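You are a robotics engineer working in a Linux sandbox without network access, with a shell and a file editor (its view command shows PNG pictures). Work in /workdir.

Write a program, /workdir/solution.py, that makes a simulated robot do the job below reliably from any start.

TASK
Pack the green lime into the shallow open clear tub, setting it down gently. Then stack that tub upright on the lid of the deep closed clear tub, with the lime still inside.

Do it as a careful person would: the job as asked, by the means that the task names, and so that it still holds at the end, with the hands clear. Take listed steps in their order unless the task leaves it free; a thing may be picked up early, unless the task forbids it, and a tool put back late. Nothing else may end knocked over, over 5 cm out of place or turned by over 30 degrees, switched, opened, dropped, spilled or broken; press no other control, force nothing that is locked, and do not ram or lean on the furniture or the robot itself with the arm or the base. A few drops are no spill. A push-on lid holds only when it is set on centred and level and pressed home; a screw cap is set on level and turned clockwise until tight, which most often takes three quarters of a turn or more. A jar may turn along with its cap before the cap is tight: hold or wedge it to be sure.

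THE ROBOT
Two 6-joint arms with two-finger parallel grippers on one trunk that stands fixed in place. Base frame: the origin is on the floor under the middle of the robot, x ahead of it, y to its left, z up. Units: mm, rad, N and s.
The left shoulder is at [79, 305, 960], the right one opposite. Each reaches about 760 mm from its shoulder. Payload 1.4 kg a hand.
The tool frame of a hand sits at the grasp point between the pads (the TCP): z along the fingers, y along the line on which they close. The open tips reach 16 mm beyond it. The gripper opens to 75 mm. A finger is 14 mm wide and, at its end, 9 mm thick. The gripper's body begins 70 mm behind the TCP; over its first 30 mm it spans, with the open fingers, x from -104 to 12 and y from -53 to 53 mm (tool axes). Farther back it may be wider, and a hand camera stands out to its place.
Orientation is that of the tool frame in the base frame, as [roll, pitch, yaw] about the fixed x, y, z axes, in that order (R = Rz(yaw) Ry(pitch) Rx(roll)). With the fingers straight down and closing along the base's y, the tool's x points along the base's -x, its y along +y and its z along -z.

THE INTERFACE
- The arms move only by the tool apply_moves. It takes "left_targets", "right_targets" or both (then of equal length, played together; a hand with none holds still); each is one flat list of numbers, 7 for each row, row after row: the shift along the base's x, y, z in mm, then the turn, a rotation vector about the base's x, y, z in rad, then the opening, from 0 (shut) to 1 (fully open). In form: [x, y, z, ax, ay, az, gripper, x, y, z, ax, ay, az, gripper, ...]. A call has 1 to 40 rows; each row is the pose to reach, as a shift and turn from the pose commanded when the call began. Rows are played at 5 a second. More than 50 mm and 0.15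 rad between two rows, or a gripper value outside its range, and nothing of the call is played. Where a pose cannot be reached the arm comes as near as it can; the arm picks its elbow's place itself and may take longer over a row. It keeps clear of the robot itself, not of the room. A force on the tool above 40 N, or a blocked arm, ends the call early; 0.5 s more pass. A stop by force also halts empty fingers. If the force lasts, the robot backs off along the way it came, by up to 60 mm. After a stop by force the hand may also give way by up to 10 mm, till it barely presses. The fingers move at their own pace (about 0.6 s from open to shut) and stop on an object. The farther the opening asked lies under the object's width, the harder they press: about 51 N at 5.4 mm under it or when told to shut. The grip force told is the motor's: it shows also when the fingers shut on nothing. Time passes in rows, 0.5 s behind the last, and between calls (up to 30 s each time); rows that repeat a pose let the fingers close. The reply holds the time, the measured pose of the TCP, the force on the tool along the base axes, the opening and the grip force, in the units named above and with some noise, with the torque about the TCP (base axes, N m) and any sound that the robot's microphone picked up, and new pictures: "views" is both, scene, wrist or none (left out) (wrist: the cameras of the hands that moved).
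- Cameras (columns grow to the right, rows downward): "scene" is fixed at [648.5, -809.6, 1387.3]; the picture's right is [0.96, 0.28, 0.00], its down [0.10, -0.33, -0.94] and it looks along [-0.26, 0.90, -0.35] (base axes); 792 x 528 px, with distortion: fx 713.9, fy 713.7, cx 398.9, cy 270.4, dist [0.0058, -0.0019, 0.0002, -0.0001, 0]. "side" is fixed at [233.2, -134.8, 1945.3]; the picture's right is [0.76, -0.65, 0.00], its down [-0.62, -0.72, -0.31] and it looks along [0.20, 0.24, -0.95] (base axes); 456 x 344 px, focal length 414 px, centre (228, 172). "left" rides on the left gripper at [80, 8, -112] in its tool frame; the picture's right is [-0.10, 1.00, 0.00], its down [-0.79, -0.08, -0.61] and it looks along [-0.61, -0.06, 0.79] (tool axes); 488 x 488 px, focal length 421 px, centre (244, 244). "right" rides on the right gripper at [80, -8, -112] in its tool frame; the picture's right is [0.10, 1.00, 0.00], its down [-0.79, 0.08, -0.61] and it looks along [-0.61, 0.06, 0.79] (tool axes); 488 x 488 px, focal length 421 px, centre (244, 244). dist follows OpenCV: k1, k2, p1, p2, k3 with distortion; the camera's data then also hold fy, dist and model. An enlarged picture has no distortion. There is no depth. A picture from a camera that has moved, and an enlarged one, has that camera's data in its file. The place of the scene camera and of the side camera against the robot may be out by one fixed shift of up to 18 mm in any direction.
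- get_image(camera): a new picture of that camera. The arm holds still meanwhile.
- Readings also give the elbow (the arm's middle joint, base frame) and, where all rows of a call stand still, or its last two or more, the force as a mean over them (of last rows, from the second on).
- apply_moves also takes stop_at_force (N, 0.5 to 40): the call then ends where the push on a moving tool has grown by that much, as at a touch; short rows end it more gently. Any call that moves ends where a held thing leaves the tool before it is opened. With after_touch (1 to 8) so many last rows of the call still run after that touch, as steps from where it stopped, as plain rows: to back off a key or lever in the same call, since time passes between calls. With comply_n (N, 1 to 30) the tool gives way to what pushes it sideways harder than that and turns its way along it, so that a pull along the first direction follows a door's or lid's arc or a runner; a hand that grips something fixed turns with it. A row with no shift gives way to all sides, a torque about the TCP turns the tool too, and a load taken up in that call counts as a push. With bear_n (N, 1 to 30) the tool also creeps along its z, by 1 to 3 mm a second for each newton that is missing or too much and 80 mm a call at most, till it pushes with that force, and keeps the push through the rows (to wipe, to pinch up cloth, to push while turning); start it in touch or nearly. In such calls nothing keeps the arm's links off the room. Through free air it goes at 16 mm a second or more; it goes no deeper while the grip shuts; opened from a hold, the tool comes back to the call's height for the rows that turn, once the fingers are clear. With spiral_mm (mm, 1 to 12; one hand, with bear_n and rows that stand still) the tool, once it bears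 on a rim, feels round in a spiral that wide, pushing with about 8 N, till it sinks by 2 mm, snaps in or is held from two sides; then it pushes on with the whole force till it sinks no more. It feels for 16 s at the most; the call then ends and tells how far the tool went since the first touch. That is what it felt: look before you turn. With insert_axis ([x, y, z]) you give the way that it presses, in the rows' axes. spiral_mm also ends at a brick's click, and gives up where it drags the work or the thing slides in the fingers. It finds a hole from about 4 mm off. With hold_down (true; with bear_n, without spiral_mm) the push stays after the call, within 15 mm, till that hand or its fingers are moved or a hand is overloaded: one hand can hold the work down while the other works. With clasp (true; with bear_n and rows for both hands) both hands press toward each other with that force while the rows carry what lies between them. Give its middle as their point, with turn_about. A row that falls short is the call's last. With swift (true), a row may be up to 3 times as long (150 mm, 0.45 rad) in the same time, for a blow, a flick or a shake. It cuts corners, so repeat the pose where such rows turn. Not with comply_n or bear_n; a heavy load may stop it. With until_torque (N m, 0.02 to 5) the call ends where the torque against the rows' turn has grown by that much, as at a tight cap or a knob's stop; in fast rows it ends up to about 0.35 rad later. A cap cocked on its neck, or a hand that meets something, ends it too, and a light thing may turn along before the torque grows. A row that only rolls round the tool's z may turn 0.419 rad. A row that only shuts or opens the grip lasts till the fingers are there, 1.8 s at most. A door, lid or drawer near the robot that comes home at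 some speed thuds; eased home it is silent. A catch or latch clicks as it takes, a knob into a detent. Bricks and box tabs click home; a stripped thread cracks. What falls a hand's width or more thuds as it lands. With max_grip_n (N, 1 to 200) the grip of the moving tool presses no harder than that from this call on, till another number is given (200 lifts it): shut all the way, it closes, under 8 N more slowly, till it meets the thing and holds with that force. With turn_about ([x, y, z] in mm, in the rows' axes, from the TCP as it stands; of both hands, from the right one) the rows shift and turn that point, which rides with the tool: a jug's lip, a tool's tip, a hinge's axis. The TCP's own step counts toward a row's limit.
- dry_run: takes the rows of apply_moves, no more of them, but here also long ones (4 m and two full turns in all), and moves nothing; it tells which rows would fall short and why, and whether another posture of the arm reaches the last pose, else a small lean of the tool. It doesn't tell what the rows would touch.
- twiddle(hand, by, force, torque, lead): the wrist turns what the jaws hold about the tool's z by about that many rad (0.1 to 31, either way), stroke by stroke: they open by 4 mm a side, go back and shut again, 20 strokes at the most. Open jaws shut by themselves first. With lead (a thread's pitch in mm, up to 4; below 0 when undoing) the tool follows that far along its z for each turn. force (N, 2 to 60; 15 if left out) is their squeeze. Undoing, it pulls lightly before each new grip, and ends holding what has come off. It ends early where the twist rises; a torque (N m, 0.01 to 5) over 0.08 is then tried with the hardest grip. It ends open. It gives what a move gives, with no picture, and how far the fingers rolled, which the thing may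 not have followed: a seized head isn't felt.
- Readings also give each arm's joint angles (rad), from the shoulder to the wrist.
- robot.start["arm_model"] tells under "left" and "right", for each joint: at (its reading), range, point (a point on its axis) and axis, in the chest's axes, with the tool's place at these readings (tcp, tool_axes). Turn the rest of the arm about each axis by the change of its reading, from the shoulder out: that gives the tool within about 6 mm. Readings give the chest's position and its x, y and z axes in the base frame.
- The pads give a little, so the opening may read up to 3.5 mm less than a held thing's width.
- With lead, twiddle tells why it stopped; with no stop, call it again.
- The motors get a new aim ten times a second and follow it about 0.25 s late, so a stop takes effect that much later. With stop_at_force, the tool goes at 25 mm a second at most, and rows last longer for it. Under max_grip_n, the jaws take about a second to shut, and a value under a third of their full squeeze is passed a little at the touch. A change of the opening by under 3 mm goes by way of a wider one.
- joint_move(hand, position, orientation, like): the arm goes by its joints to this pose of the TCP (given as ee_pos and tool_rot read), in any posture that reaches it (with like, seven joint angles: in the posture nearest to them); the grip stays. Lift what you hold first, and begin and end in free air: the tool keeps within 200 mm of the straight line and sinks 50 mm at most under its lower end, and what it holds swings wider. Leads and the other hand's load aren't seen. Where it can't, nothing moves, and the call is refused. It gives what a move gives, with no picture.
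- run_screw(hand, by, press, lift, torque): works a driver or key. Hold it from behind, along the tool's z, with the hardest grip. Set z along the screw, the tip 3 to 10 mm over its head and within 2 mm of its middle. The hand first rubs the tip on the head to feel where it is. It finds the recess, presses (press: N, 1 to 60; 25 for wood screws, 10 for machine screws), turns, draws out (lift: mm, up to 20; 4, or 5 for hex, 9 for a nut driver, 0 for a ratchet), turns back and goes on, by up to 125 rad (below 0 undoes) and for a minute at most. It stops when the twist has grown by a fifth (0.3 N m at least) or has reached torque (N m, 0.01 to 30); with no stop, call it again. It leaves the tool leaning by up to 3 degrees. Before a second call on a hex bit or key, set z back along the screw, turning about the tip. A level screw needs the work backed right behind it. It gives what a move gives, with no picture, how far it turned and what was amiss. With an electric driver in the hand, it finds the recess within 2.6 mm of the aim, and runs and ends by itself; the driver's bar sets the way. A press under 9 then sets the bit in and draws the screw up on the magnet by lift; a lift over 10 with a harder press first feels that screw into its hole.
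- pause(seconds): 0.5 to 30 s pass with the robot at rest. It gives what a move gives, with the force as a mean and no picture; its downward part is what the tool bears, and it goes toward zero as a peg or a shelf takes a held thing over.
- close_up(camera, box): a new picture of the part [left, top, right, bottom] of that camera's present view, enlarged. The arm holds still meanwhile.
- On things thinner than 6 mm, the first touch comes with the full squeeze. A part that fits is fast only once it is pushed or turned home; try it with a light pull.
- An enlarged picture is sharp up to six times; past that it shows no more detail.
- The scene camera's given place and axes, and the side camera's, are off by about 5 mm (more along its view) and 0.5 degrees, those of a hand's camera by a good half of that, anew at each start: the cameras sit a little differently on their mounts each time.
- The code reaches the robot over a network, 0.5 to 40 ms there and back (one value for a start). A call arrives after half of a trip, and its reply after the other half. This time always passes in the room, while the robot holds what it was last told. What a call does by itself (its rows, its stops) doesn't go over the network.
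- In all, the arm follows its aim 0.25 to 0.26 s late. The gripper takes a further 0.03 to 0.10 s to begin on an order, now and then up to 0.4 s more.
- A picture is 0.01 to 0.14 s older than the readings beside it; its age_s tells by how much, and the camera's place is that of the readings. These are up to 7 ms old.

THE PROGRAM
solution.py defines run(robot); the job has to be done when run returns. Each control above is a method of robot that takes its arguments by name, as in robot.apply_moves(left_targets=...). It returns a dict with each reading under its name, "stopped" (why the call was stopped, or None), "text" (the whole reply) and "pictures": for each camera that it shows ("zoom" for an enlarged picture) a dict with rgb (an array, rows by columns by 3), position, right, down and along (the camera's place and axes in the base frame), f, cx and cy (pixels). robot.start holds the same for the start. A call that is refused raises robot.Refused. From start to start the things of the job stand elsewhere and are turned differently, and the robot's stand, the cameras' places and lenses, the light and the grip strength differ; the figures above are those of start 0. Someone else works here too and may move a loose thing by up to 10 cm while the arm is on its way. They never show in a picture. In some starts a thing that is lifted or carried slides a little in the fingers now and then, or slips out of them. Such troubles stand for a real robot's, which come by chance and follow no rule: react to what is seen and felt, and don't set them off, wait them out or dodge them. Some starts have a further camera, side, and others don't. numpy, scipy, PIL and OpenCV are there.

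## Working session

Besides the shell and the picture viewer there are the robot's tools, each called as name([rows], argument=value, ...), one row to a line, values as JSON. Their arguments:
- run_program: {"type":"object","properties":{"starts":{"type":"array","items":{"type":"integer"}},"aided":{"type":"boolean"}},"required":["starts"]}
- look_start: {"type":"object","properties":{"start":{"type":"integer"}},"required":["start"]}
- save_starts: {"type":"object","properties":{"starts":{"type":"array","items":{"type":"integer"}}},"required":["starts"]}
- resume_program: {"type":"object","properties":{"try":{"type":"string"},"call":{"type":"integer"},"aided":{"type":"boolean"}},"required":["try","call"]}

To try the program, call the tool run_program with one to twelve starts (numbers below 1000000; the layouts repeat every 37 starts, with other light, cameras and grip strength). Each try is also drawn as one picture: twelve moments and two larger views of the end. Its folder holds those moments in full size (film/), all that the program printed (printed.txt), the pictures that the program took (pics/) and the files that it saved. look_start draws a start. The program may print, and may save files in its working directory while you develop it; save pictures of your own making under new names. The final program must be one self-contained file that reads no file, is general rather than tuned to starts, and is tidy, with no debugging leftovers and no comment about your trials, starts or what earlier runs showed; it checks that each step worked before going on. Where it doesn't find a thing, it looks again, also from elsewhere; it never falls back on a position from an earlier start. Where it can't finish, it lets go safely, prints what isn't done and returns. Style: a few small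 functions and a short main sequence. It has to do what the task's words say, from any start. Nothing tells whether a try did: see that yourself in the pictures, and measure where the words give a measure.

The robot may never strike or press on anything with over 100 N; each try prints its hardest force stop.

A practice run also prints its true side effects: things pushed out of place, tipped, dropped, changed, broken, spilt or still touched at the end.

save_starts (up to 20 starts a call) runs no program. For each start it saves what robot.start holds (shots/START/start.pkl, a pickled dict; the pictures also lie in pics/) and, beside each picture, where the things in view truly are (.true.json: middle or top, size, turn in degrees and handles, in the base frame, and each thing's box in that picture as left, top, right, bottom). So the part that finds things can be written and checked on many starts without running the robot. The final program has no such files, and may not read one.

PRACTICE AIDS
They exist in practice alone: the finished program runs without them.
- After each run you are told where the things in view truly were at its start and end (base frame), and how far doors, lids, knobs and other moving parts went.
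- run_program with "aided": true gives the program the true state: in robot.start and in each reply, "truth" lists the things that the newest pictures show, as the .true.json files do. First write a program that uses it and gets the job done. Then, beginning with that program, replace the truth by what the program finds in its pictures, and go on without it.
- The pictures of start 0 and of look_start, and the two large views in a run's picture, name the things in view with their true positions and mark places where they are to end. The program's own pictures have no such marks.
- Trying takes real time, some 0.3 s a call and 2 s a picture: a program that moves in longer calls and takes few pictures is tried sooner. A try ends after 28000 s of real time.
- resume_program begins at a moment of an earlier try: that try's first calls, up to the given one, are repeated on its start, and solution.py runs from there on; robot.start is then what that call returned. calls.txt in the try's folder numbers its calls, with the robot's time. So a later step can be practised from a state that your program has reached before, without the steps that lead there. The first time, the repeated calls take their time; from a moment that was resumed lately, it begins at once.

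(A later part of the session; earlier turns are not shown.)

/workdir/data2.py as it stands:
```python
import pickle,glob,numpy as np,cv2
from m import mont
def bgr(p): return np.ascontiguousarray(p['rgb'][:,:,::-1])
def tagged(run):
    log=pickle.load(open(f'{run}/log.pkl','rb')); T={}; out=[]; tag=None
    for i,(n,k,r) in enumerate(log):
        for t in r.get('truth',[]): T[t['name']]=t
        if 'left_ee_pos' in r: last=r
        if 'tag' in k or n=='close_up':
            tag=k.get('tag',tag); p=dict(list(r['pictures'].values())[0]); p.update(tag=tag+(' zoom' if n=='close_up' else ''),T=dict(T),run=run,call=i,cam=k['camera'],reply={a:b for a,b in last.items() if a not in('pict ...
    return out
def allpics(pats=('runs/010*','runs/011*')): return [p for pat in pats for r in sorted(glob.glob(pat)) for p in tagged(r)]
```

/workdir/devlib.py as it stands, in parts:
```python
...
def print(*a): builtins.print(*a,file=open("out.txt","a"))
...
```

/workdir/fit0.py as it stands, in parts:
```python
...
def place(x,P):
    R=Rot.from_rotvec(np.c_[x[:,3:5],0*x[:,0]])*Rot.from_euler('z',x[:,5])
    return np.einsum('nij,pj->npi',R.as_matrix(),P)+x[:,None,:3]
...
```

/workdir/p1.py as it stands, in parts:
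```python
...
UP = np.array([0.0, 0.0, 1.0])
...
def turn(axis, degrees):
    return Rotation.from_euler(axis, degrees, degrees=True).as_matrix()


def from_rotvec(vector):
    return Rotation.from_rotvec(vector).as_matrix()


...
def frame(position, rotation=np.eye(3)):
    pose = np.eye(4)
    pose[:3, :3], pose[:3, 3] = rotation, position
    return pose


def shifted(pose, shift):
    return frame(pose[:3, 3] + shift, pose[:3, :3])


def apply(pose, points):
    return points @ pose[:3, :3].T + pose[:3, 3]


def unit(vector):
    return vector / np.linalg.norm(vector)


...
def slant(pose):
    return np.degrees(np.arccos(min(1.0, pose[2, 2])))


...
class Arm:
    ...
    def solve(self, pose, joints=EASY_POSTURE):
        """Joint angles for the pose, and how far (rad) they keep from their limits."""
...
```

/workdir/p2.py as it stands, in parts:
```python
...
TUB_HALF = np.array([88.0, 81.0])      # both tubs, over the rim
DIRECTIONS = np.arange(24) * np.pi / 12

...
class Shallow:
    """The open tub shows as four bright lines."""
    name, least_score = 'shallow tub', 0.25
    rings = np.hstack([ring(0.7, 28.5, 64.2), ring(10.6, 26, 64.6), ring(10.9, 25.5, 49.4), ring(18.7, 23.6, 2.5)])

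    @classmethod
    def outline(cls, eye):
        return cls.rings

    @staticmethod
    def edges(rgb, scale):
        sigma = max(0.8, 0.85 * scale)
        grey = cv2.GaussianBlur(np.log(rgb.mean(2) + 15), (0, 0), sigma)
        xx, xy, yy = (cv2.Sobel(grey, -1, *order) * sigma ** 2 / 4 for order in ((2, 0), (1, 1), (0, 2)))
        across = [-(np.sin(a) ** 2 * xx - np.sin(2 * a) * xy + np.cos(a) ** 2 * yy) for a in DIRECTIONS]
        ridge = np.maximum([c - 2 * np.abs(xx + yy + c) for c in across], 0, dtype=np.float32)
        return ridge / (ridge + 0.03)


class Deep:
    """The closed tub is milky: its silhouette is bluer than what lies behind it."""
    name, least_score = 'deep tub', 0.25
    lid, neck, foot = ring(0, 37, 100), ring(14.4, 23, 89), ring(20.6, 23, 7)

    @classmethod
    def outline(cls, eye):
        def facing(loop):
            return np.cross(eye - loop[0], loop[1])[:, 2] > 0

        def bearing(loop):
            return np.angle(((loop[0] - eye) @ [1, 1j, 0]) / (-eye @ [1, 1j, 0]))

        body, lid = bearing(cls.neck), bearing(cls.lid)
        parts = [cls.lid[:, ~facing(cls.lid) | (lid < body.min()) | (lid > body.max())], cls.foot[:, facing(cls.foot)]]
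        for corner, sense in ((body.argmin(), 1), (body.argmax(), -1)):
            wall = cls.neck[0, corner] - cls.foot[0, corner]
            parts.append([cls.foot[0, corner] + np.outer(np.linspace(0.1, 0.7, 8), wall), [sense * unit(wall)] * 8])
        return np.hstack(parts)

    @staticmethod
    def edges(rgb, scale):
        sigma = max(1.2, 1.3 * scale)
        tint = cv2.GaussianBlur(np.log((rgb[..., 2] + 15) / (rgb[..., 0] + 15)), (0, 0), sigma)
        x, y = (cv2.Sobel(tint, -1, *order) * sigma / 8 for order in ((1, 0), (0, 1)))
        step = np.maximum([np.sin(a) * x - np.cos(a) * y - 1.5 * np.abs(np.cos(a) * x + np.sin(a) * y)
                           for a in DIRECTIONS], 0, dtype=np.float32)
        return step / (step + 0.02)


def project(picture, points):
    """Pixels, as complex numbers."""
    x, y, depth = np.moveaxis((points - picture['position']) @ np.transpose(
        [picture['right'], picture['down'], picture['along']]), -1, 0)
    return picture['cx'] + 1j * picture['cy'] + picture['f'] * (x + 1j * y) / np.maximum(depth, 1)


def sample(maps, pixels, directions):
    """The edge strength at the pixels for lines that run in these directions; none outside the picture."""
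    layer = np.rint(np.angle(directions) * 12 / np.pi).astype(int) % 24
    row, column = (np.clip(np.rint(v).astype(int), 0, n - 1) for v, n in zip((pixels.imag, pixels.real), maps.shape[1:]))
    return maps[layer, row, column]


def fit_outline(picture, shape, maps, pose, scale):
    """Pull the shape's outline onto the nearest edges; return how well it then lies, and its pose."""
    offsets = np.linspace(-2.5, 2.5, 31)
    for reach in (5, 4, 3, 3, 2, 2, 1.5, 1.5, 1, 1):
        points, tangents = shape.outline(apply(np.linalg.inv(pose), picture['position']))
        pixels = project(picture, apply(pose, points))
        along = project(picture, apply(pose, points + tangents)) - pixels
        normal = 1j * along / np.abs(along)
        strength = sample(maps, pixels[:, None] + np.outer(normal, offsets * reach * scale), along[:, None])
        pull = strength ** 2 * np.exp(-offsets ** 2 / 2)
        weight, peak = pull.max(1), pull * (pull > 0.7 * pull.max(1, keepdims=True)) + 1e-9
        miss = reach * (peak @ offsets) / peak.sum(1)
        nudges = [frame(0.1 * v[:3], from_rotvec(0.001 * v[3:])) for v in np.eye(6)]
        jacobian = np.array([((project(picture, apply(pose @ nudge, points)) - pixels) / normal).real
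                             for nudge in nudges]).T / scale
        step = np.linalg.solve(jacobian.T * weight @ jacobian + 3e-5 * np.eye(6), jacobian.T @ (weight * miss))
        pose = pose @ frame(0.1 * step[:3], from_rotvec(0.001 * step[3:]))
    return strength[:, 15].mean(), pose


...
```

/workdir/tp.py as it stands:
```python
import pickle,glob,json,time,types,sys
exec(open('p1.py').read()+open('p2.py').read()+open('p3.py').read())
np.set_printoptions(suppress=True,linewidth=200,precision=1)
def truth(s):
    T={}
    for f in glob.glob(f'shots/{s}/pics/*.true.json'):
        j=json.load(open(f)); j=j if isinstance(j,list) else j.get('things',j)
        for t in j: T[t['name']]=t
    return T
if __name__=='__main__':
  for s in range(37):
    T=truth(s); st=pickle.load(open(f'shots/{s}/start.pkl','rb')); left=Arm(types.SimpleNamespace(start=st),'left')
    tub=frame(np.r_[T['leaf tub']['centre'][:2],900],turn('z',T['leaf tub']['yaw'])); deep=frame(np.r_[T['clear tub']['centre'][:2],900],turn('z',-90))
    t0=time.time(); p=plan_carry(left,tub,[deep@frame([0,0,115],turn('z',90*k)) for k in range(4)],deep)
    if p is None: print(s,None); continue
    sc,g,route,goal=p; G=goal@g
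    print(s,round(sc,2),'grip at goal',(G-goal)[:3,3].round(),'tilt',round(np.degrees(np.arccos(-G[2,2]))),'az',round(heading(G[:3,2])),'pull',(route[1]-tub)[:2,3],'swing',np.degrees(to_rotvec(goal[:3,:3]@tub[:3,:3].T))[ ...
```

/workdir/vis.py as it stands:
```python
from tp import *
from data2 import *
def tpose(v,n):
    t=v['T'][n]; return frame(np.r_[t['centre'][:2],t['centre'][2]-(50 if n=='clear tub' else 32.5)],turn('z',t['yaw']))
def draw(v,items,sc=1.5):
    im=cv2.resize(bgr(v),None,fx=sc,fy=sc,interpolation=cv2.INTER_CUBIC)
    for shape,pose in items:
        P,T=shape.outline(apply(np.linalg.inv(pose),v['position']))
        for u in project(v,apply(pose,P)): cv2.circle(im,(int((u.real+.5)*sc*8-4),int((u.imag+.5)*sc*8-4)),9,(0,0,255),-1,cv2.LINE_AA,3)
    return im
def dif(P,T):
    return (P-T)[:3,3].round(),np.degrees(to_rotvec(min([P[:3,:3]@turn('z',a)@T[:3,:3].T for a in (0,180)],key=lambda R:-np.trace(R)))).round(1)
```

View /workdir/my/a.png

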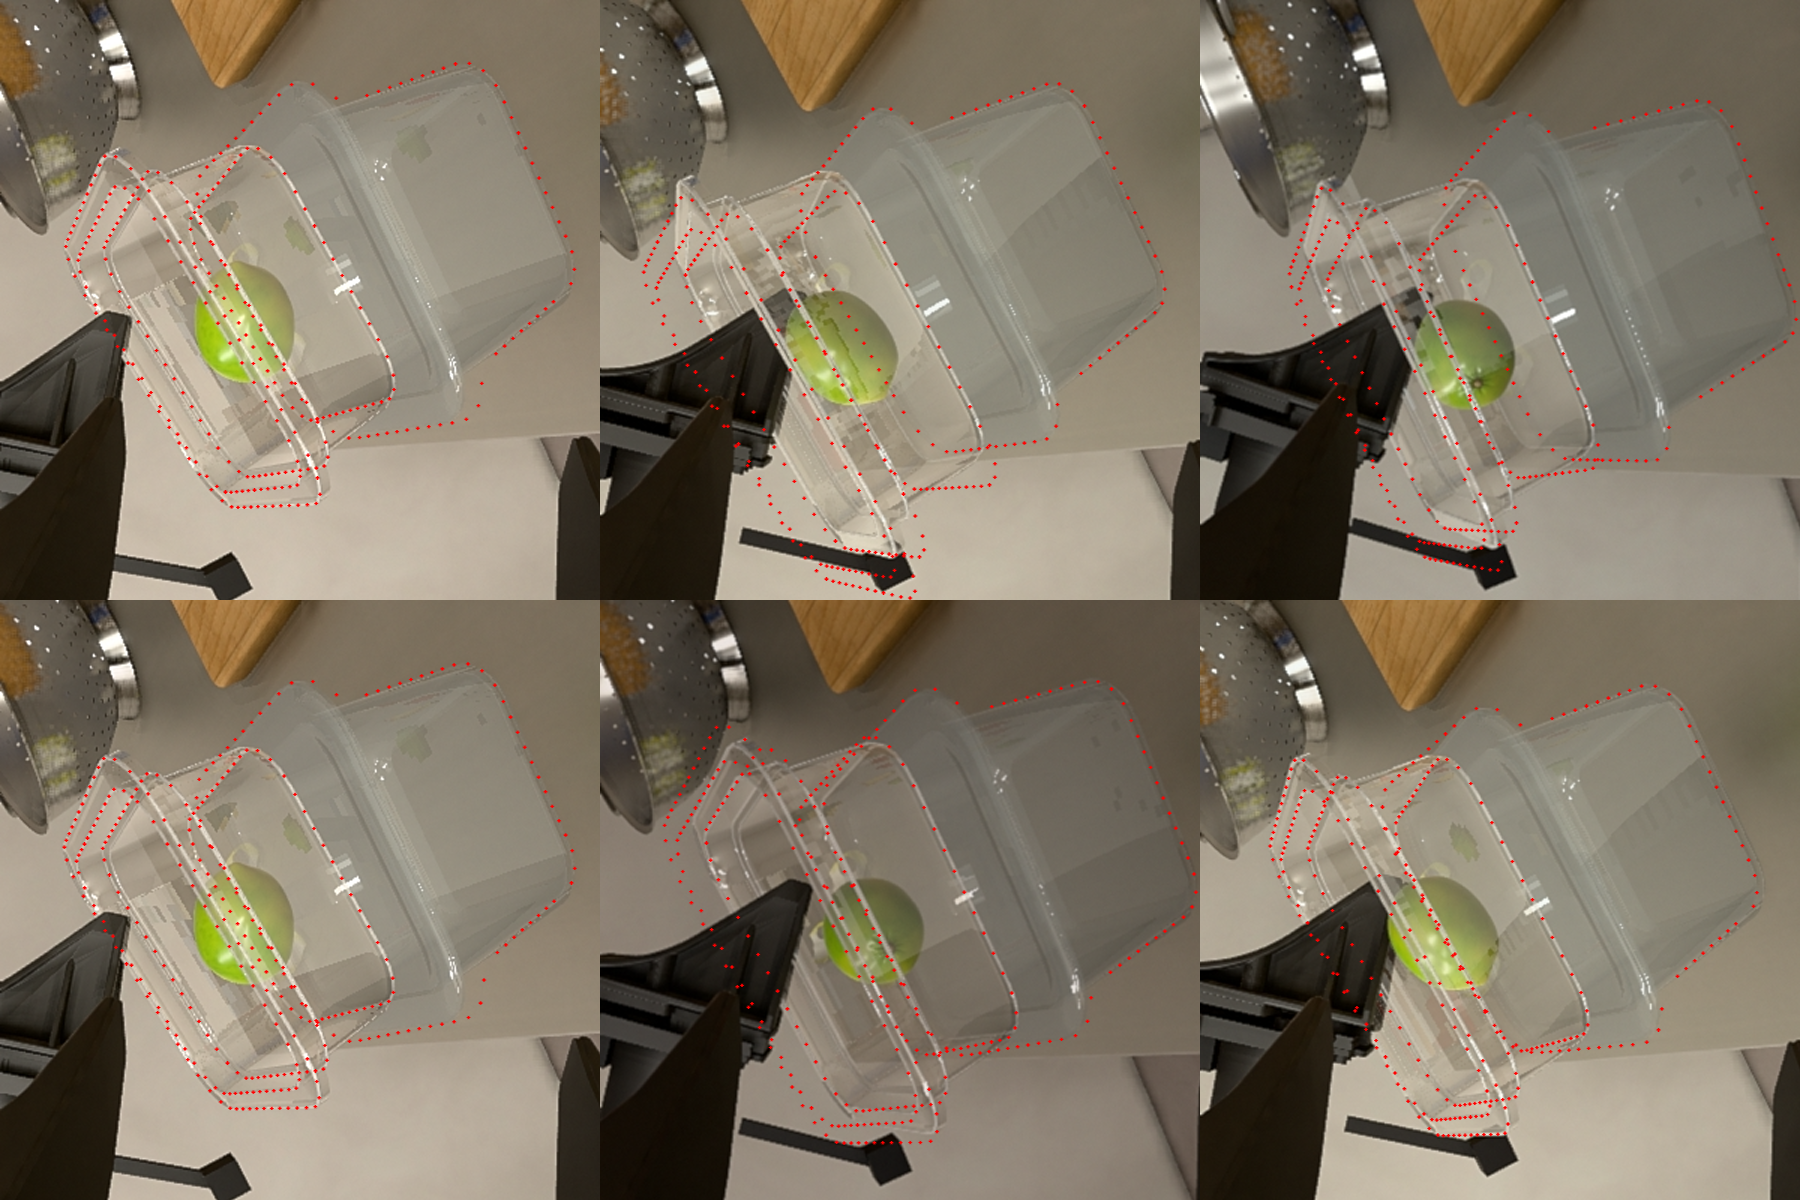

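```bash
cd /workdir; python - <<'E'
s=open('p2.py').read()
a=s.index("def fit_outline")
s=s[:a]+'''def fit_outlines(picture, shape, maps, poses, scale):
    """Pull the outline onto the nearest edges from each of the poses; return (score, pose), the best first."""
    outlines = [shape.outline(apply(np.linalg.inv(pose), picture['position'])) for pose in poses]
    outlines = np.array([line[:, np.linspace(0, line.shape[1] - 1, shape.samples).astype(int)] for line in outlines])
    poses, offsets = np.array(poses), np.linspace(-2.5, 2.5, 21)
    axes = np.array([picture['right'], picture['down'], picture['along']])
    for reach in (4, 4, 3, 3, 2, 2, 1.5, 1.5, 1, 1):
        levers, tangents = np.einsum('nij,nkpj->knpi', poses[:, :3, :3], outlines)
        points = levers + poses[:, None, :3, 3]
        pixels = project(picture, points)
        along = project(picture, points + tangents) - pixels
        normal = 1j * along / np.maximum(np.abs(along), 1e-9)
        strength = sample(maps, pixels[..., None] + normal[..., None] * offsets * reach * scale, along[..., None])
        pull = strength ** 2 * np.exp(-offsets ** 2 / 2)
        weight = pull.max(-1, keepdims=True)
        peak = pull * (pull > 0.7 * weight) + 1e-9
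        miss = reach * (peak @ offsets) / peak.sum(-1)
        outward = ((pixels - picture['cx'] - 1j * picture['cy']) * normal.conj()).real / picture['f']
        depth = np.maximum((points - picture['position']) @ axes[2], 1)
        slope = np.stack([normal.real, normal.imag, -outward], -1) @ axes * (picture['f'] / scale / depth)[..., None]
        jacobian = np.concatenate([slope, np.cross(levers, slope) / 100], -1)
        weighted = (weight * jacobian).swapaxes(1, 2)
        step = np.linalg.solve(weighted @ jacobian + 0.004 * np.eye(6), weighted @ miss[..., None])[..., 0]
        poses[:, :3, 3] += step[:, :3]
        poses[:, :3, :3] = from_rotvec(step[:, 3:] / 100) @ poses[:, :3, :3]
    return sorted(zip(strength[..., 10].mean(1), poses), key=lambda fit: -fit[0])


def likely_poses(picture, shape, maps, guess, spread, yaws, scale):
    """The places on a grid round the guess where the outline lies near most edges."""
    kernel = np.ones((2 * int(2 * scale) + 1,) * 2)
    wide = np.array([cv2.GaussianBlur(cv2.dilate(layer, kernel), (0, 0), 2 * scale) for layer in maps])
    wide[:, [0, -1]] = wide[:, :, [0, -1]] = 0
    grid = np.arange(-spread, spread + 1, 8 if spread > 60 else 5)
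    shifts = np.stack(np.meshgrid(grid, grid, np.linspace(-28, 28, 5 if spread > 60 else 11)), -1).reshape(-1, 3)
    found = []
    for yaw in yaws:
        pose = guess @ frame(np.zeros(3), turn('z', yaw))
        outline = shape.outline(apply(np.linalg.inv(pose), picture['position']))
        points, tangents = outline[:, ::outline.shape[1] // 55 or 1]
        pixels = project(picture, apply(pose, points) + shifts[:, None])
        scores = sample(wide, pixels, project(picture, apply(pose, points + tangents) + shifts[:, None]) - pixels).mean(1)
        for _ in range(10):
            best = scores.argmax()
            found.append((scores[best], shifted(pose, shifts[best])))
            scores[np.abs(pixels[:, ::8] - pixels[best, ::8]).max(1) < 6 * scale] = 0
    return [pose for _, pose in sorted(found, key=lambda place: -place[0])[:30]]


def find_tub(picture, shape, guess, spread=30, any_yaw=False):
    """The pose of a tub (origin: the middle of its bottom) within spread mm of the guess, or None."""
    scale = picture['f'] / np.linalg.norm(guess[:3, 3] + 50 * UP - picture['position'])
    maps = shape.edges(picture['rgb'].astype(np.float32), scale)
    maps[:, [0, -1]] = maps[:, :, [0, -1]] = 0
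    poses = likely_poses(picture, shape, maps, guess, spread, range(0, 90, 9) if any_yaw else (-5, 0, 5), scale)
    quarters = [frame(np.zeros(3), turn('z', yaw)) for yaw in ((0, 90) if any_yaw else (0,))]
    fits, random = [], np.random.default_rng(0)
    for _ in range(4):
        fits = fit_outlines(picture, shape, maps, [pose @ q for pose in poses for q in quarters], scale) + fits[:1]
        fits = [fit for fit in sorted(fits, key=lambda fit: -fit[0]) if fit[1][2, 2] > 0.8] or [(0, guess)]
        poses = [shifted(pose, random.normal(0, 10) * picture['along'])
                 @ frame(random.normal(0, 3, 3), from_rotvec(random.normal(0, 0.05, 3)))
                 for _, pose in fits[:1] * 12 + fits[1:7] * 3]
    find_tub.score = fits[0][0]
    return fits[0][1] if fits[0][0] > shape.least_score else None


def find_limes(picture):
    """The middles of green, oval things, at the distance where they would be as thick as a lime."""
    rgb = cv2.GaussianBlur(picture['rgb'].astype(np.float32), (0, 0), 1)
    lit = np.log(rgb[rgb.mean(2) > 60] + 15)
    red, green, blue = np.moveaxis(np.log(rgb + 15) - 0.7 * np.median(lit - lit[:, 1:2], axis=0), -1, 0)
    limes = []
    for least in (0.9, 0.65, 0.45):
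        mask = (green - blue > least) & (green - red > -0.02) & (red - blue > 0.4 * least) & (rgb[..., 1] > 25)
        mask = cv2.morphologyEx(mask.astype(np.uint8), cv2.MORPH_CLOSE, np.ones((7, 7)))
        for contour in cv2.findContours(mask, cv2.RETR_EXTERNAL, cv2.CHAIN_APPROX_NONE)[0]:
            area = cv2.contourArea(contour)
            if area < 400:
                continue
            rays = np.c_[(cv2.convexHull(contour)[:, 0] - [picture['cx'], picture['cy']]) / picture['f']]
            rays = np.c_[rays, np.ones(len(rays))] @ [picture['right'], picture['down'], picture['along']]
            sight = unit((rays / np.linalg.norm(rays, axis=1, keepdims=True)).mean(0))
            side = unit(np.cross(sight, picture['down']))
            across = np.array([side, np.cross(sight, side)])
            shape = cv2.moments((1000 * rays @ across.T / (rays @ sight)[:, None]).astype(np.float32))
            thin, thick = 4 * np.sqrt(np.linalg.eigvalsh(np.array(
                [[shape['mu20'], shape['mu11']], [shape['mu11'], shape['mu02']]]) / shape['m00']))
            oval = shape['m00'] / (np.pi * thin * thick / 4)
            solid = area / cv2.contourArea(cv2.convexHull(contour))
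            if thick < 1.45 * thin and oval > 0.985 and solid > 0.85:
                sight = unit(sight + np.array([shape['m10'], shape['m01']]) / shape['m00'] / 1000 @ across)
                limes.append(picture['position'] + sight * LIME_WIDTH / 2 / np.sin(np.arctan(thin / 2000)))
                find_limes.info.append((least,round(thick/thin,2),round(oval,3),round(solid,2)))
    return limes


'''
s=s.replace("name, least_score = 'shallow tub', 0.25","name, samples, least_score = 'shallow tub', 224, 0.0").replace("name, least_score = 'deep tub', 0.25","name, samples, least_score = 'deep tub', 128, 0.0")
s=s.replace("DIRECTIONS =","LIME_WIDTH = 47.0\nDIRECTIONS =")
open('p2.py','w').write(s)
E
cat > t.py <<'E'
from vis import *
V=allpics(); ims=[]
for tag in ('observe zoom','observe low zoom','released zoom'):
  print(tag); R=[]
  for v in [v for v in V if v['tag']==tag and not v['run'].endswith('t11') and (tag!='released' or '011' in v['run'])]:
    D,T=tpose(v,'clear tub'),tpose(v,'leaf tub'); t0=time.time()
    PD=find_tub(v,Deep,D,60); sd=find_tub.score; C=PD@np.linalg.inv(D)
    PT=find_tub(v,Shallow,shifted(C@T,[8,-6,5])); st=find_tub.score
    Q=np.linalg.inv(C)@PT; e=apply(Q,32.5*UP)-apply(T,32.5*UP)
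    print(' ',v['run'][9:],round(sd,2),round(st,2),'err',e,'rot',dif(Q,T)[1],'slant %.1f'%slant(Q),'true',v['T']['leaf tub']['tilt'],round(time.time()-t0,1)); R.append(e)
E
python t.py
cat > t2.py <<'E'
from vis import *
V=allpics()
for tag in ('survey lime','lime','lime near','lime held','tub left','observe low zoom','survey deep','survey tub'):
  print(tag)
  for v in [v for v in V if v['tag']==tag][:7]:
    find_limes.info=[]; L=find_limes(v); t=np.array(v['T']['lime']['centre']); d=np.linalg.norm(t-v['position'])
    print('  ',round(d),[(i[0],round(np.linalg.norm(l-v['position'])/d,2),round(np.linalg.norm(l-t)),*map(float,i[1:])) for l,i in zip(L,find_limes.info)])
E
python t2.py | sed 's/np.float64//g'
```

```text
observe zoom
  start0 0.43 0.43 err [-0.   2.7 -0.1] rot [ 1.3  2.7 -0.2] slant 3.0 true 3 2.5
  start1 0.45 0.2 err [1.  0.1 0.3] rot [-0.1 -0.   0.1] slant 0.1 true 1 2.3
  start8 0.47 0.32 err [-0.7  2.1  0.1] rot [-1.8 -0.4 -0.5] slant 1.9 true 1 2.3
  start9 0.45 0.32 err [ 0.5 -0.4  0.7] rot [-0.3  0.7  0.2] slant 0.8 true 1 2.5
  start10 0.44 0.29 err [-0.3  3.9 -0.4] rot [-5.3  1.9  0.6] slant 5.6 true 5 2.3
  start12 0.4 0.38 err [-1.3  2.2  0. ] rot [ 2.3  4.7 -0.1] slant 5.2 true 6 2.2
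  start13 0.46 0.24 err [0.1 0.2 0.2] rot [ 5.   0.5 -0.4] slant 5.0 true 5 2.7
  start2 0.45 0.29 err [-8.5  8.8 -6.4] rot [-7.3  1.4  9.4] slant 7.4 true 3 2.0
  start3 0.4 0.44 err [ 3.2 12.8 -4.3] rot [-4.5 -0.1  0.8] slant 4.5 true 3 2.4
  start5 0.49 0.3 err [ 0.5  3.6 -0.4] rot [-4.5 -0.4 -0.5] slant 4.5 true 4 2.5
observe low zoom
  start10 0.36 0.23 err [ -9.5 -21.4  16.5] rot [ 1.   1.3 -3. ] slant 1.6 true 5 2.6
  start12 0.38 0.36 err [ 0.6  0.8 -1. ] rot [ 1.   3.2 -0.6] slant 3.4 true 4 2.3
  start13 0.38 0.31 err [-0.7  1.4  0.2] rot [ 4.   0.9 -0.2] slant 4.1 true 5 2.4
  start2 0.38 0.24 err [ -9.8 -12.5  11.4] rot [1.9 2.3 6. ] slant 3.0 true 3 2.4
  start3 0.39 0.46 err [ 4.  11.5 -5.4] rot [-4.1 -0.2 -1.5] slant 4.1 true 3 2.4
  start5 0.41 0.39 err [ 2.4  7.  -3.9] rot [-5.6  0.9  0.4] slant 5.7 true 1 2.2
released zoom
  start10 0.37 0.45 err [-2.8  9.  -6.6] rot [-4.7  3.   3.2] slant 5.6 true 2 2.1
  start12 0.38 0.36 err [-2.3 17.8 -5.4] rot [-8.6 -0.2 -2. ] slant 8.6 true 2 2.1
  start13 0.37 0.27 err [-0.1  3.4 -0.3] rot [-0.7 -1.2 -0.6] slant 1.4 true 1 2.2
  start2 0.37 0.24 err [-10.3 -14.1  10.5] rot [-8.9  3.3  4.2] slant 9.5 true 2 2.0
  start3 0.44 0.42 err [ 0.6  4.9 -1.3] rot [-2.3 -0.9 -0.7] slant 2.4 true 2 2.3
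  start5 0.45 0.44 err [-0.5  5.4 -1.7] rot [-1.8  2.3  2. ] slant 2.9 true 2 2.5
survey lime
   410 [(0.9, (0.97), 21, 1.14, 0.995, 0.97)]
   443 [(0.9, (1.08), 45, 1.15, 0.999, 0.98), (0.65, (1.03), 34, 1.16, 0.999, 0.98), (0.45, (1.01), 29, 1.25, 0.995, 0.97)]
   427 [(0.9, (1.09), 39, 1.21, 0.999, 0.99), (0.65, (1.01), 16, 1.25, 0.987, 0.97)]
   508 [(0.9, (0.97), 25, 1.01, 0.993, 0.95), (0.65, (0.93), 39, 1.05, 0.993, 0.96), (0.45, (0.91), 52, 1.14, 0.992, 0.96)]
   421 []
   374 [(0.9, (1.08), 33, 1.13, 0.999, 0.99), (0.65, (1.04), 22, 1.13, 0.999, 0.99), (0.45, (1.01), 15, 1.15, 0.997, 0.98)]
   477 [(0.9, (1.1), 52, 1.17, 0.999, 0.98), (0.65, (1.06), 34, 1.21, 0.997, 0.98), (0.45, (1.02), 21, 1.23, 0.995, 0.98)]
lime
   257 [(0.45, (0.85), 40, 1.32, 0.985, 0.95)]
   256 [(0.9, (1.04), 19, 1.18, 0.999, 0.99), (0.65, (1.02), 15, 1.26, 0.997, 0.98), (0.45, (1.0), 14, 1.29, 0.997, 0.98)]
   259 [(0.9, (1.03), 12, 1.23, 0.989, 0.97)]
   257 [(0.9, (0.99), 8, 1.07, 0.993, 0.97), (0.65, (0.97), 13, 1.2, 0.987, 0.94)]
   258 [(0.9, (1.08), 23, 1.21, 0.999, 0.99), (0.65, (1.04), 16, 1.2, 0.999, 0.99), (0.45, (1.0), 12, 1.21, 0.995, 0.98)]
   256 [(0.9, (1.06), 18, 1.09, 0.999, 0.99), (0.65, (1.04), 13, 1.14, 0.997, 0.98), (0.45, (1.03), 9, 1.2, 0.993, 0.97)]
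   258 [(0.9, (1.08), 22, 1.25, 0.995, 0.98), (0.65, (1.04), 15, 1.27, 0.994, 0.97)]
lime near
   186 [(0.45, (0.85), 31, 1.34, 0.987, 0.94)]
   191 [(0.9, (1.05), 13, 1.27, 0.996, 0.95), (0.65, (1.03), 10, 1.38, 0.989, 0.96)]
   188 [(0.9, (1.02), 9, 1.23, 0.986, 0.96)]
   187 [(0.9, (0.98), 8, 1.13, 0.99, 0.93), (0.65, (0.96), 13, 1.29, 0.985, 0.93)]
   189 [(0.9, (1.08), 18, 1.21, 0.999, 0.99), (0.65, (1.02), 9, 1.2, 0.993, 0.97)]
   187 [(0.9, (1.06), 11, 1.12, 0.995, 0.96)]
   187 [(0.9, (1.08), 17, 1.24, 0.993, 0.97), (0.65, (1.04), 12, 1.31, 0.987, 0.97)]
lime held
   141 [(0.9, (1.03), 6, 1.22, 0.997, 0.98), (0.65, (1.03), 6, 1.44, 0.987, 0.92)]
   135 [(0.9, (1.01), 19, 1.08, 0.999, 0.98), (0.65, (1.01), 21, 1.22, 0.985, 0.95)]
   138 [(0.9, (1.13), 20, 1.2, 0.997, 0.99), (0.65, (1.11), 17, 1.21, 0.998, 0.98), (0.45, (1.1), 16, 1.22, 0.997, 0.98)]
   137 [(0.9, (1.14), 20, 1.16, 0.999, 0.99), (0.65, (1.09), 13, 1.16, 0.997, 0.97), (0.45, (1.07), 10, 1.19, 0.99, 0.94)]
   134 [(0.9, (1.09), 14, 1.23, 0.989, 0.97)]
   137 [(0.9, (1.07), 10, 1.14, 0.993, 0.97), (0.65, (1.04), 6, 1.14, 0.99, 0.96)]
   136 [(0.9, (1.12), 17, 1.11, 0.996, 0.97), (0.65, (1.11), 16, 1.2, 0.991, 0.94), (0.45, (1.1), 15, 1.24, 0.989, 0.94)]
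tub left
   304 [(0.9, (1.08), 27, 1.15, 0.999, 0.99), (0.65, (1.05), 20, 1.15, 0.999, 0.99), (0.45, (1.02), 15, 1.14, 0.999, 0.99)]
   314 [(0.9, (1.08), 29, 1.19, 0.999, 0.99), (0.65, (1.05), 18, 1.19, 0.999, 0.99), (0.45, (1.02), 13, 1.19, 0.999, 0.99)]
   303 [(0.9, (1.1), 32, 1.2, 0.999, 0.99), (0.65, (1.07), 22, 1.19, 0.999, 0.99), (0.45, (1.05), 16, 1.19, 0.999, 0.99)]
   296 [(0.9, (1.11), 34, 1.25, 0.999, 0.99), (0.65, (1.08), 25, 1.24, 0.999, 0.99), (0.45, (1.06), 19, 1.24, 0.999, 0.99)]
   306 [(0.9, (1.04), 32, 1.19, 0.998, 0.99), (0.65, (1.01), 29, 1.18, 0.999, 0.99), (0.45, (0.99), 29, 1.18, 0.999, 0.99)]
   298 [(0.9, (1.1), 35, 1.29, 0.996, 0.99), (0.65, (1.08), 29, 1.3, 0.996, 0.99), (0.45, (1.06), 25, 1.3, 0.996, 0.99)]
   301 [(0.9, (1.01), 13, 1.19, 0.998, 0.99), (0.65, (0.99), 13, 1.19, 0.999, 0.99), (0.45, (0.97), 15, 1.18, 0.999, 0.99)]
observe low zoom
   447 []
   458 []
   455 []
   451 []
   449 []
   452 []
survey deep
   621 []
   803 []
   712 []
   785 []
   869 []
   795 []
   760 []
survey tub
   347 [(0.9, (1.01), 15, 1.2, 0.987, 0.94)]
   439 []
   391 []
   477 []
   452 []
   387 []
   448 []
```

```bash
cd /workdir; ls; cat p1.py
```

```text
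data.py
data2.py
dev.py
devlib.py
e1.py
e2.py
e3.py
e4.py
e5.py
e6.py
e7.py
fit0.py
fit1.py
fit2.py
fr.py
fr2.py
kin.py
m.py
mont.py
my
obs.py
p1.py
p2.py
p3.py
pics
runs
shots
solution.py
start0
t.py
t2.py
tab.py
tp.py
tv.py
vis.py
"""Put the lime into the shallow tub, then stack that tub on the lid of the deep one."""
import cv2
import numpy as np
from scipy.spatial.transform import Rotation

UP = np.array([0.0, 0.0, 1.0])
COUNTER = 900.0

JOINTS = [0, 1, 3, 4, 5, 6]
JOINT_LAG = np.array([4, 11.5, 7.5, 6, 6.5, 5]) / 1000    # rad that friction holds each joint back
EASY_POSTURE = np.array([0, 0.5, 1.4, 0.5, 1.57, 0])


class Trouble(Exception):
    """A step did not work."""


# ---------------------------------------------------------------- geometry

def turn(axis, degrees):
    return Rotation.from_euler(axis, degrees, degrees=True).as_matrix()


def from_rotvec(vector):
    return Rotation.from_rotvec(vector).as_matrix()


def to_rotvec(matrix):
    return Rotation.from_matrix(matrix).as_rotvec()


def frame(position, rotation=np.eye(3)):
    pose = np.eye(4)
    pose[:3, :3], pose[:3, 3] = rotation, position
    return pose


def shifted(pose, shift):
    return frame(pose[:3, 3] + shift, pose[:3, :3])


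def apply(pose, points):
    return points @ pose[:3, :3].T + pose[:3, 3]


def unit(vector):
    return vector / np.linalg.norm(vector)


def heading(vector):
    return np.degrees(np.arctan2(vector[1], vector[0]))


def slant(pose):
    return np.degrees(np.arccos(min(1.0, pose[2, 2])))


def pointing(azimuth, tilt):
    """Tool axes with the fingers swung from straight down toward the azimuth."""
    return turn('z', azimuth) @ turn('y', -tilt) @ np.diag([-1.0, 1.0, -1.0])


def between(first, last, step):
    """Poses along the straight way, at most step mm (or the like in angle) apart."""
    shift, spin = last[:3, 3] - first[:3, 3], to_rotvec(last[:3, :3] @ first[:3, :3].T)
    count = int(max(np.linalg.norm(shift), 330 * np.linalg.norm(spin)) / step) + 1
    return [frame(first[:3, 3] + part * shift, from_rotvec(part * spin) @ first[:3, :3])
            for part in np.arange(1, count + 1) / count]


# ---------------------------------------------------------------- arms

class Arm:
    """One arm: its kinematics, and moves that allow for the friction in its joints."""

    def __init__(self, robot, side):
        model, chest = robot.start['arm_model'][side], np.array(robot.start['chest position'])
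        self.robot, self.side, self.reading = robot, side, robot.start
        self.zero, self.limits = np.array(model['at'])[JOINTS], np.array(model['range'])[JOINTS]
        self.points = np.array(model['point'])[JOINTS] + chest
        self.axes = np.array([unit(axis) for axis in np.array(model['axis'])[JOINTS]])
        self.tool = frame(model['tcp'] + chest, from_rotvec(to_rotvec(np.transpose(model['tool_axes']))))
        self.lead, self.opening = np.zeros(6), 1.0

    @property
    def joints(self):
        return np.array(self.reading[self.side + '_joint angles'])[JOINTS]

    @property
    def pose(self):
        return self.forward(self.joints)[0]

    @property
    def gap(self):
        return self.reading[self.side + '_finger_gap']

    def forward(self, joints):
        """The tool's pose, and a point and the direction of each joint's axis."""
        chain, points, axes = np.eye(4), [], []
        spins = from_rotvec(self.axes * (joints - self.zero)[:, None])
        for spin, point, axis in zip(spins, self.points, self.axes):
            points.append(apply(chain, point))
            axes.append(chain[:3, :3] @ axis)
            chain = chain @ frame(point - spin @ point, spin)
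        return chain @ self.tool, np.array(points), np.array(axes)

    def solve(self, pose, joints=EASY_POSTURE):
        """Joint angles for the pose, and how far (rad) they keep from their limits."""
        for _ in range(25):
            now, points, axes = self.forward(joints)
            error = np.r_[pose[:3, 3] - now[:3, 3], 200 * to_rotvec(pose[:3, :3] @ now[:3, :3].T)]
            if np.linalg.norm(error) < 0.1:
                room = min((joints - self.limits[:, 0]).min(), (self.limits[:, 1] - joints).min())
                return joints, min(room, (joints[2] - 0.25) / 2)
            jacobian = np.vstack([np.cross(axes, now[:3, 3] - points).T, 200 * axes.T])
            step = np.linalg.solve(jacobian.T @ jacobian + 30 * np.eye(6), jacobian.T @ error)
            joints = joints + step * min(1.0, 0.5 / np.abs(step).max())
        return joints, -1.0

    def play(self, way, **options):
        """Run through joint angles, each aimed past by the lag; tell whether the arm got through."""
        way = [*way, way[-1], way[-1]]
        for at in range(0, len(way), 40):
            joints, rows = self.joints, []
            origin = self.forward(joints + self.lead)[0]
            for aim in way[at:at + 40]:
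                self.lead, joints = np.clip(self.lead + 10 * (aim - joints), -JOINT_LAG, JOINT_LAG), aim
                pose = self.forward(aim + self.lead)[0]
                rows += [*(pose - origin)[:3, 3], *to_rotvec(pose[:3, :3] @ origin[:3, :3].T), self.opening]
            self.reading = self.robot.apply_moves(**{self.side + '_targets': [float(v) for v in rows]}, **options)
            if self.reading['stopped']:
                self.lead = np.zeros(6)
                return False
        return True

    def move(self, *poses, step=28, **options):
        """Go through the poses; the way is straight between points 60 mm apart, where those are in reach."""
        way = [self.joints]
        for first, last in zip((self.pose, *poses), poses):
            stations = [self.solve(pose, way[-1]) for pose in between(first, last, 60)]
            if stations[-1][1] < 0:
                raise Trouble(f'the {self.side} hand cannot reach that far')
            for aim in [joints for joints, room in stations[:-1] if room > 0.03] + [stations[-1][0]]:
                count = len(between(self.forward(way[-1])[0], self.forward(aim)[0], step))
                way += list(np.linspace(way[-1], aim, count + 1)[1:])
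        return self.play(way[1:], **options)

    def reaching(self, position, least_tilt=20):
        """The pose with the fingers as steep as this arm can hold them at that position."""
        for tilt in range(least_tilt, 80, 2):
            pose = frame(position, pointing(heading(position - self.points[0]), tilt))
            if self.solve(pose)[1] > 0.08:
                return pose
        raise Trouble(f'the {self.side} hand cannot reach that far')

    def grip(self, gap, rows=5, **options):
        """Shut the fingers (gap 0), or open them steadily to the gap."""
        self.opening = gap / 75
        steps = np.linspace(min(self.gap / 75, self.opening), self.opening, rows + 1)[1:]
        targets = [float(v) for step in steps for v in (0, 0, 0, 0, 0, 0, step)]
        self.reading = self.robot.apply_moves(**{self.side + '_targets': targets}, **options)
```

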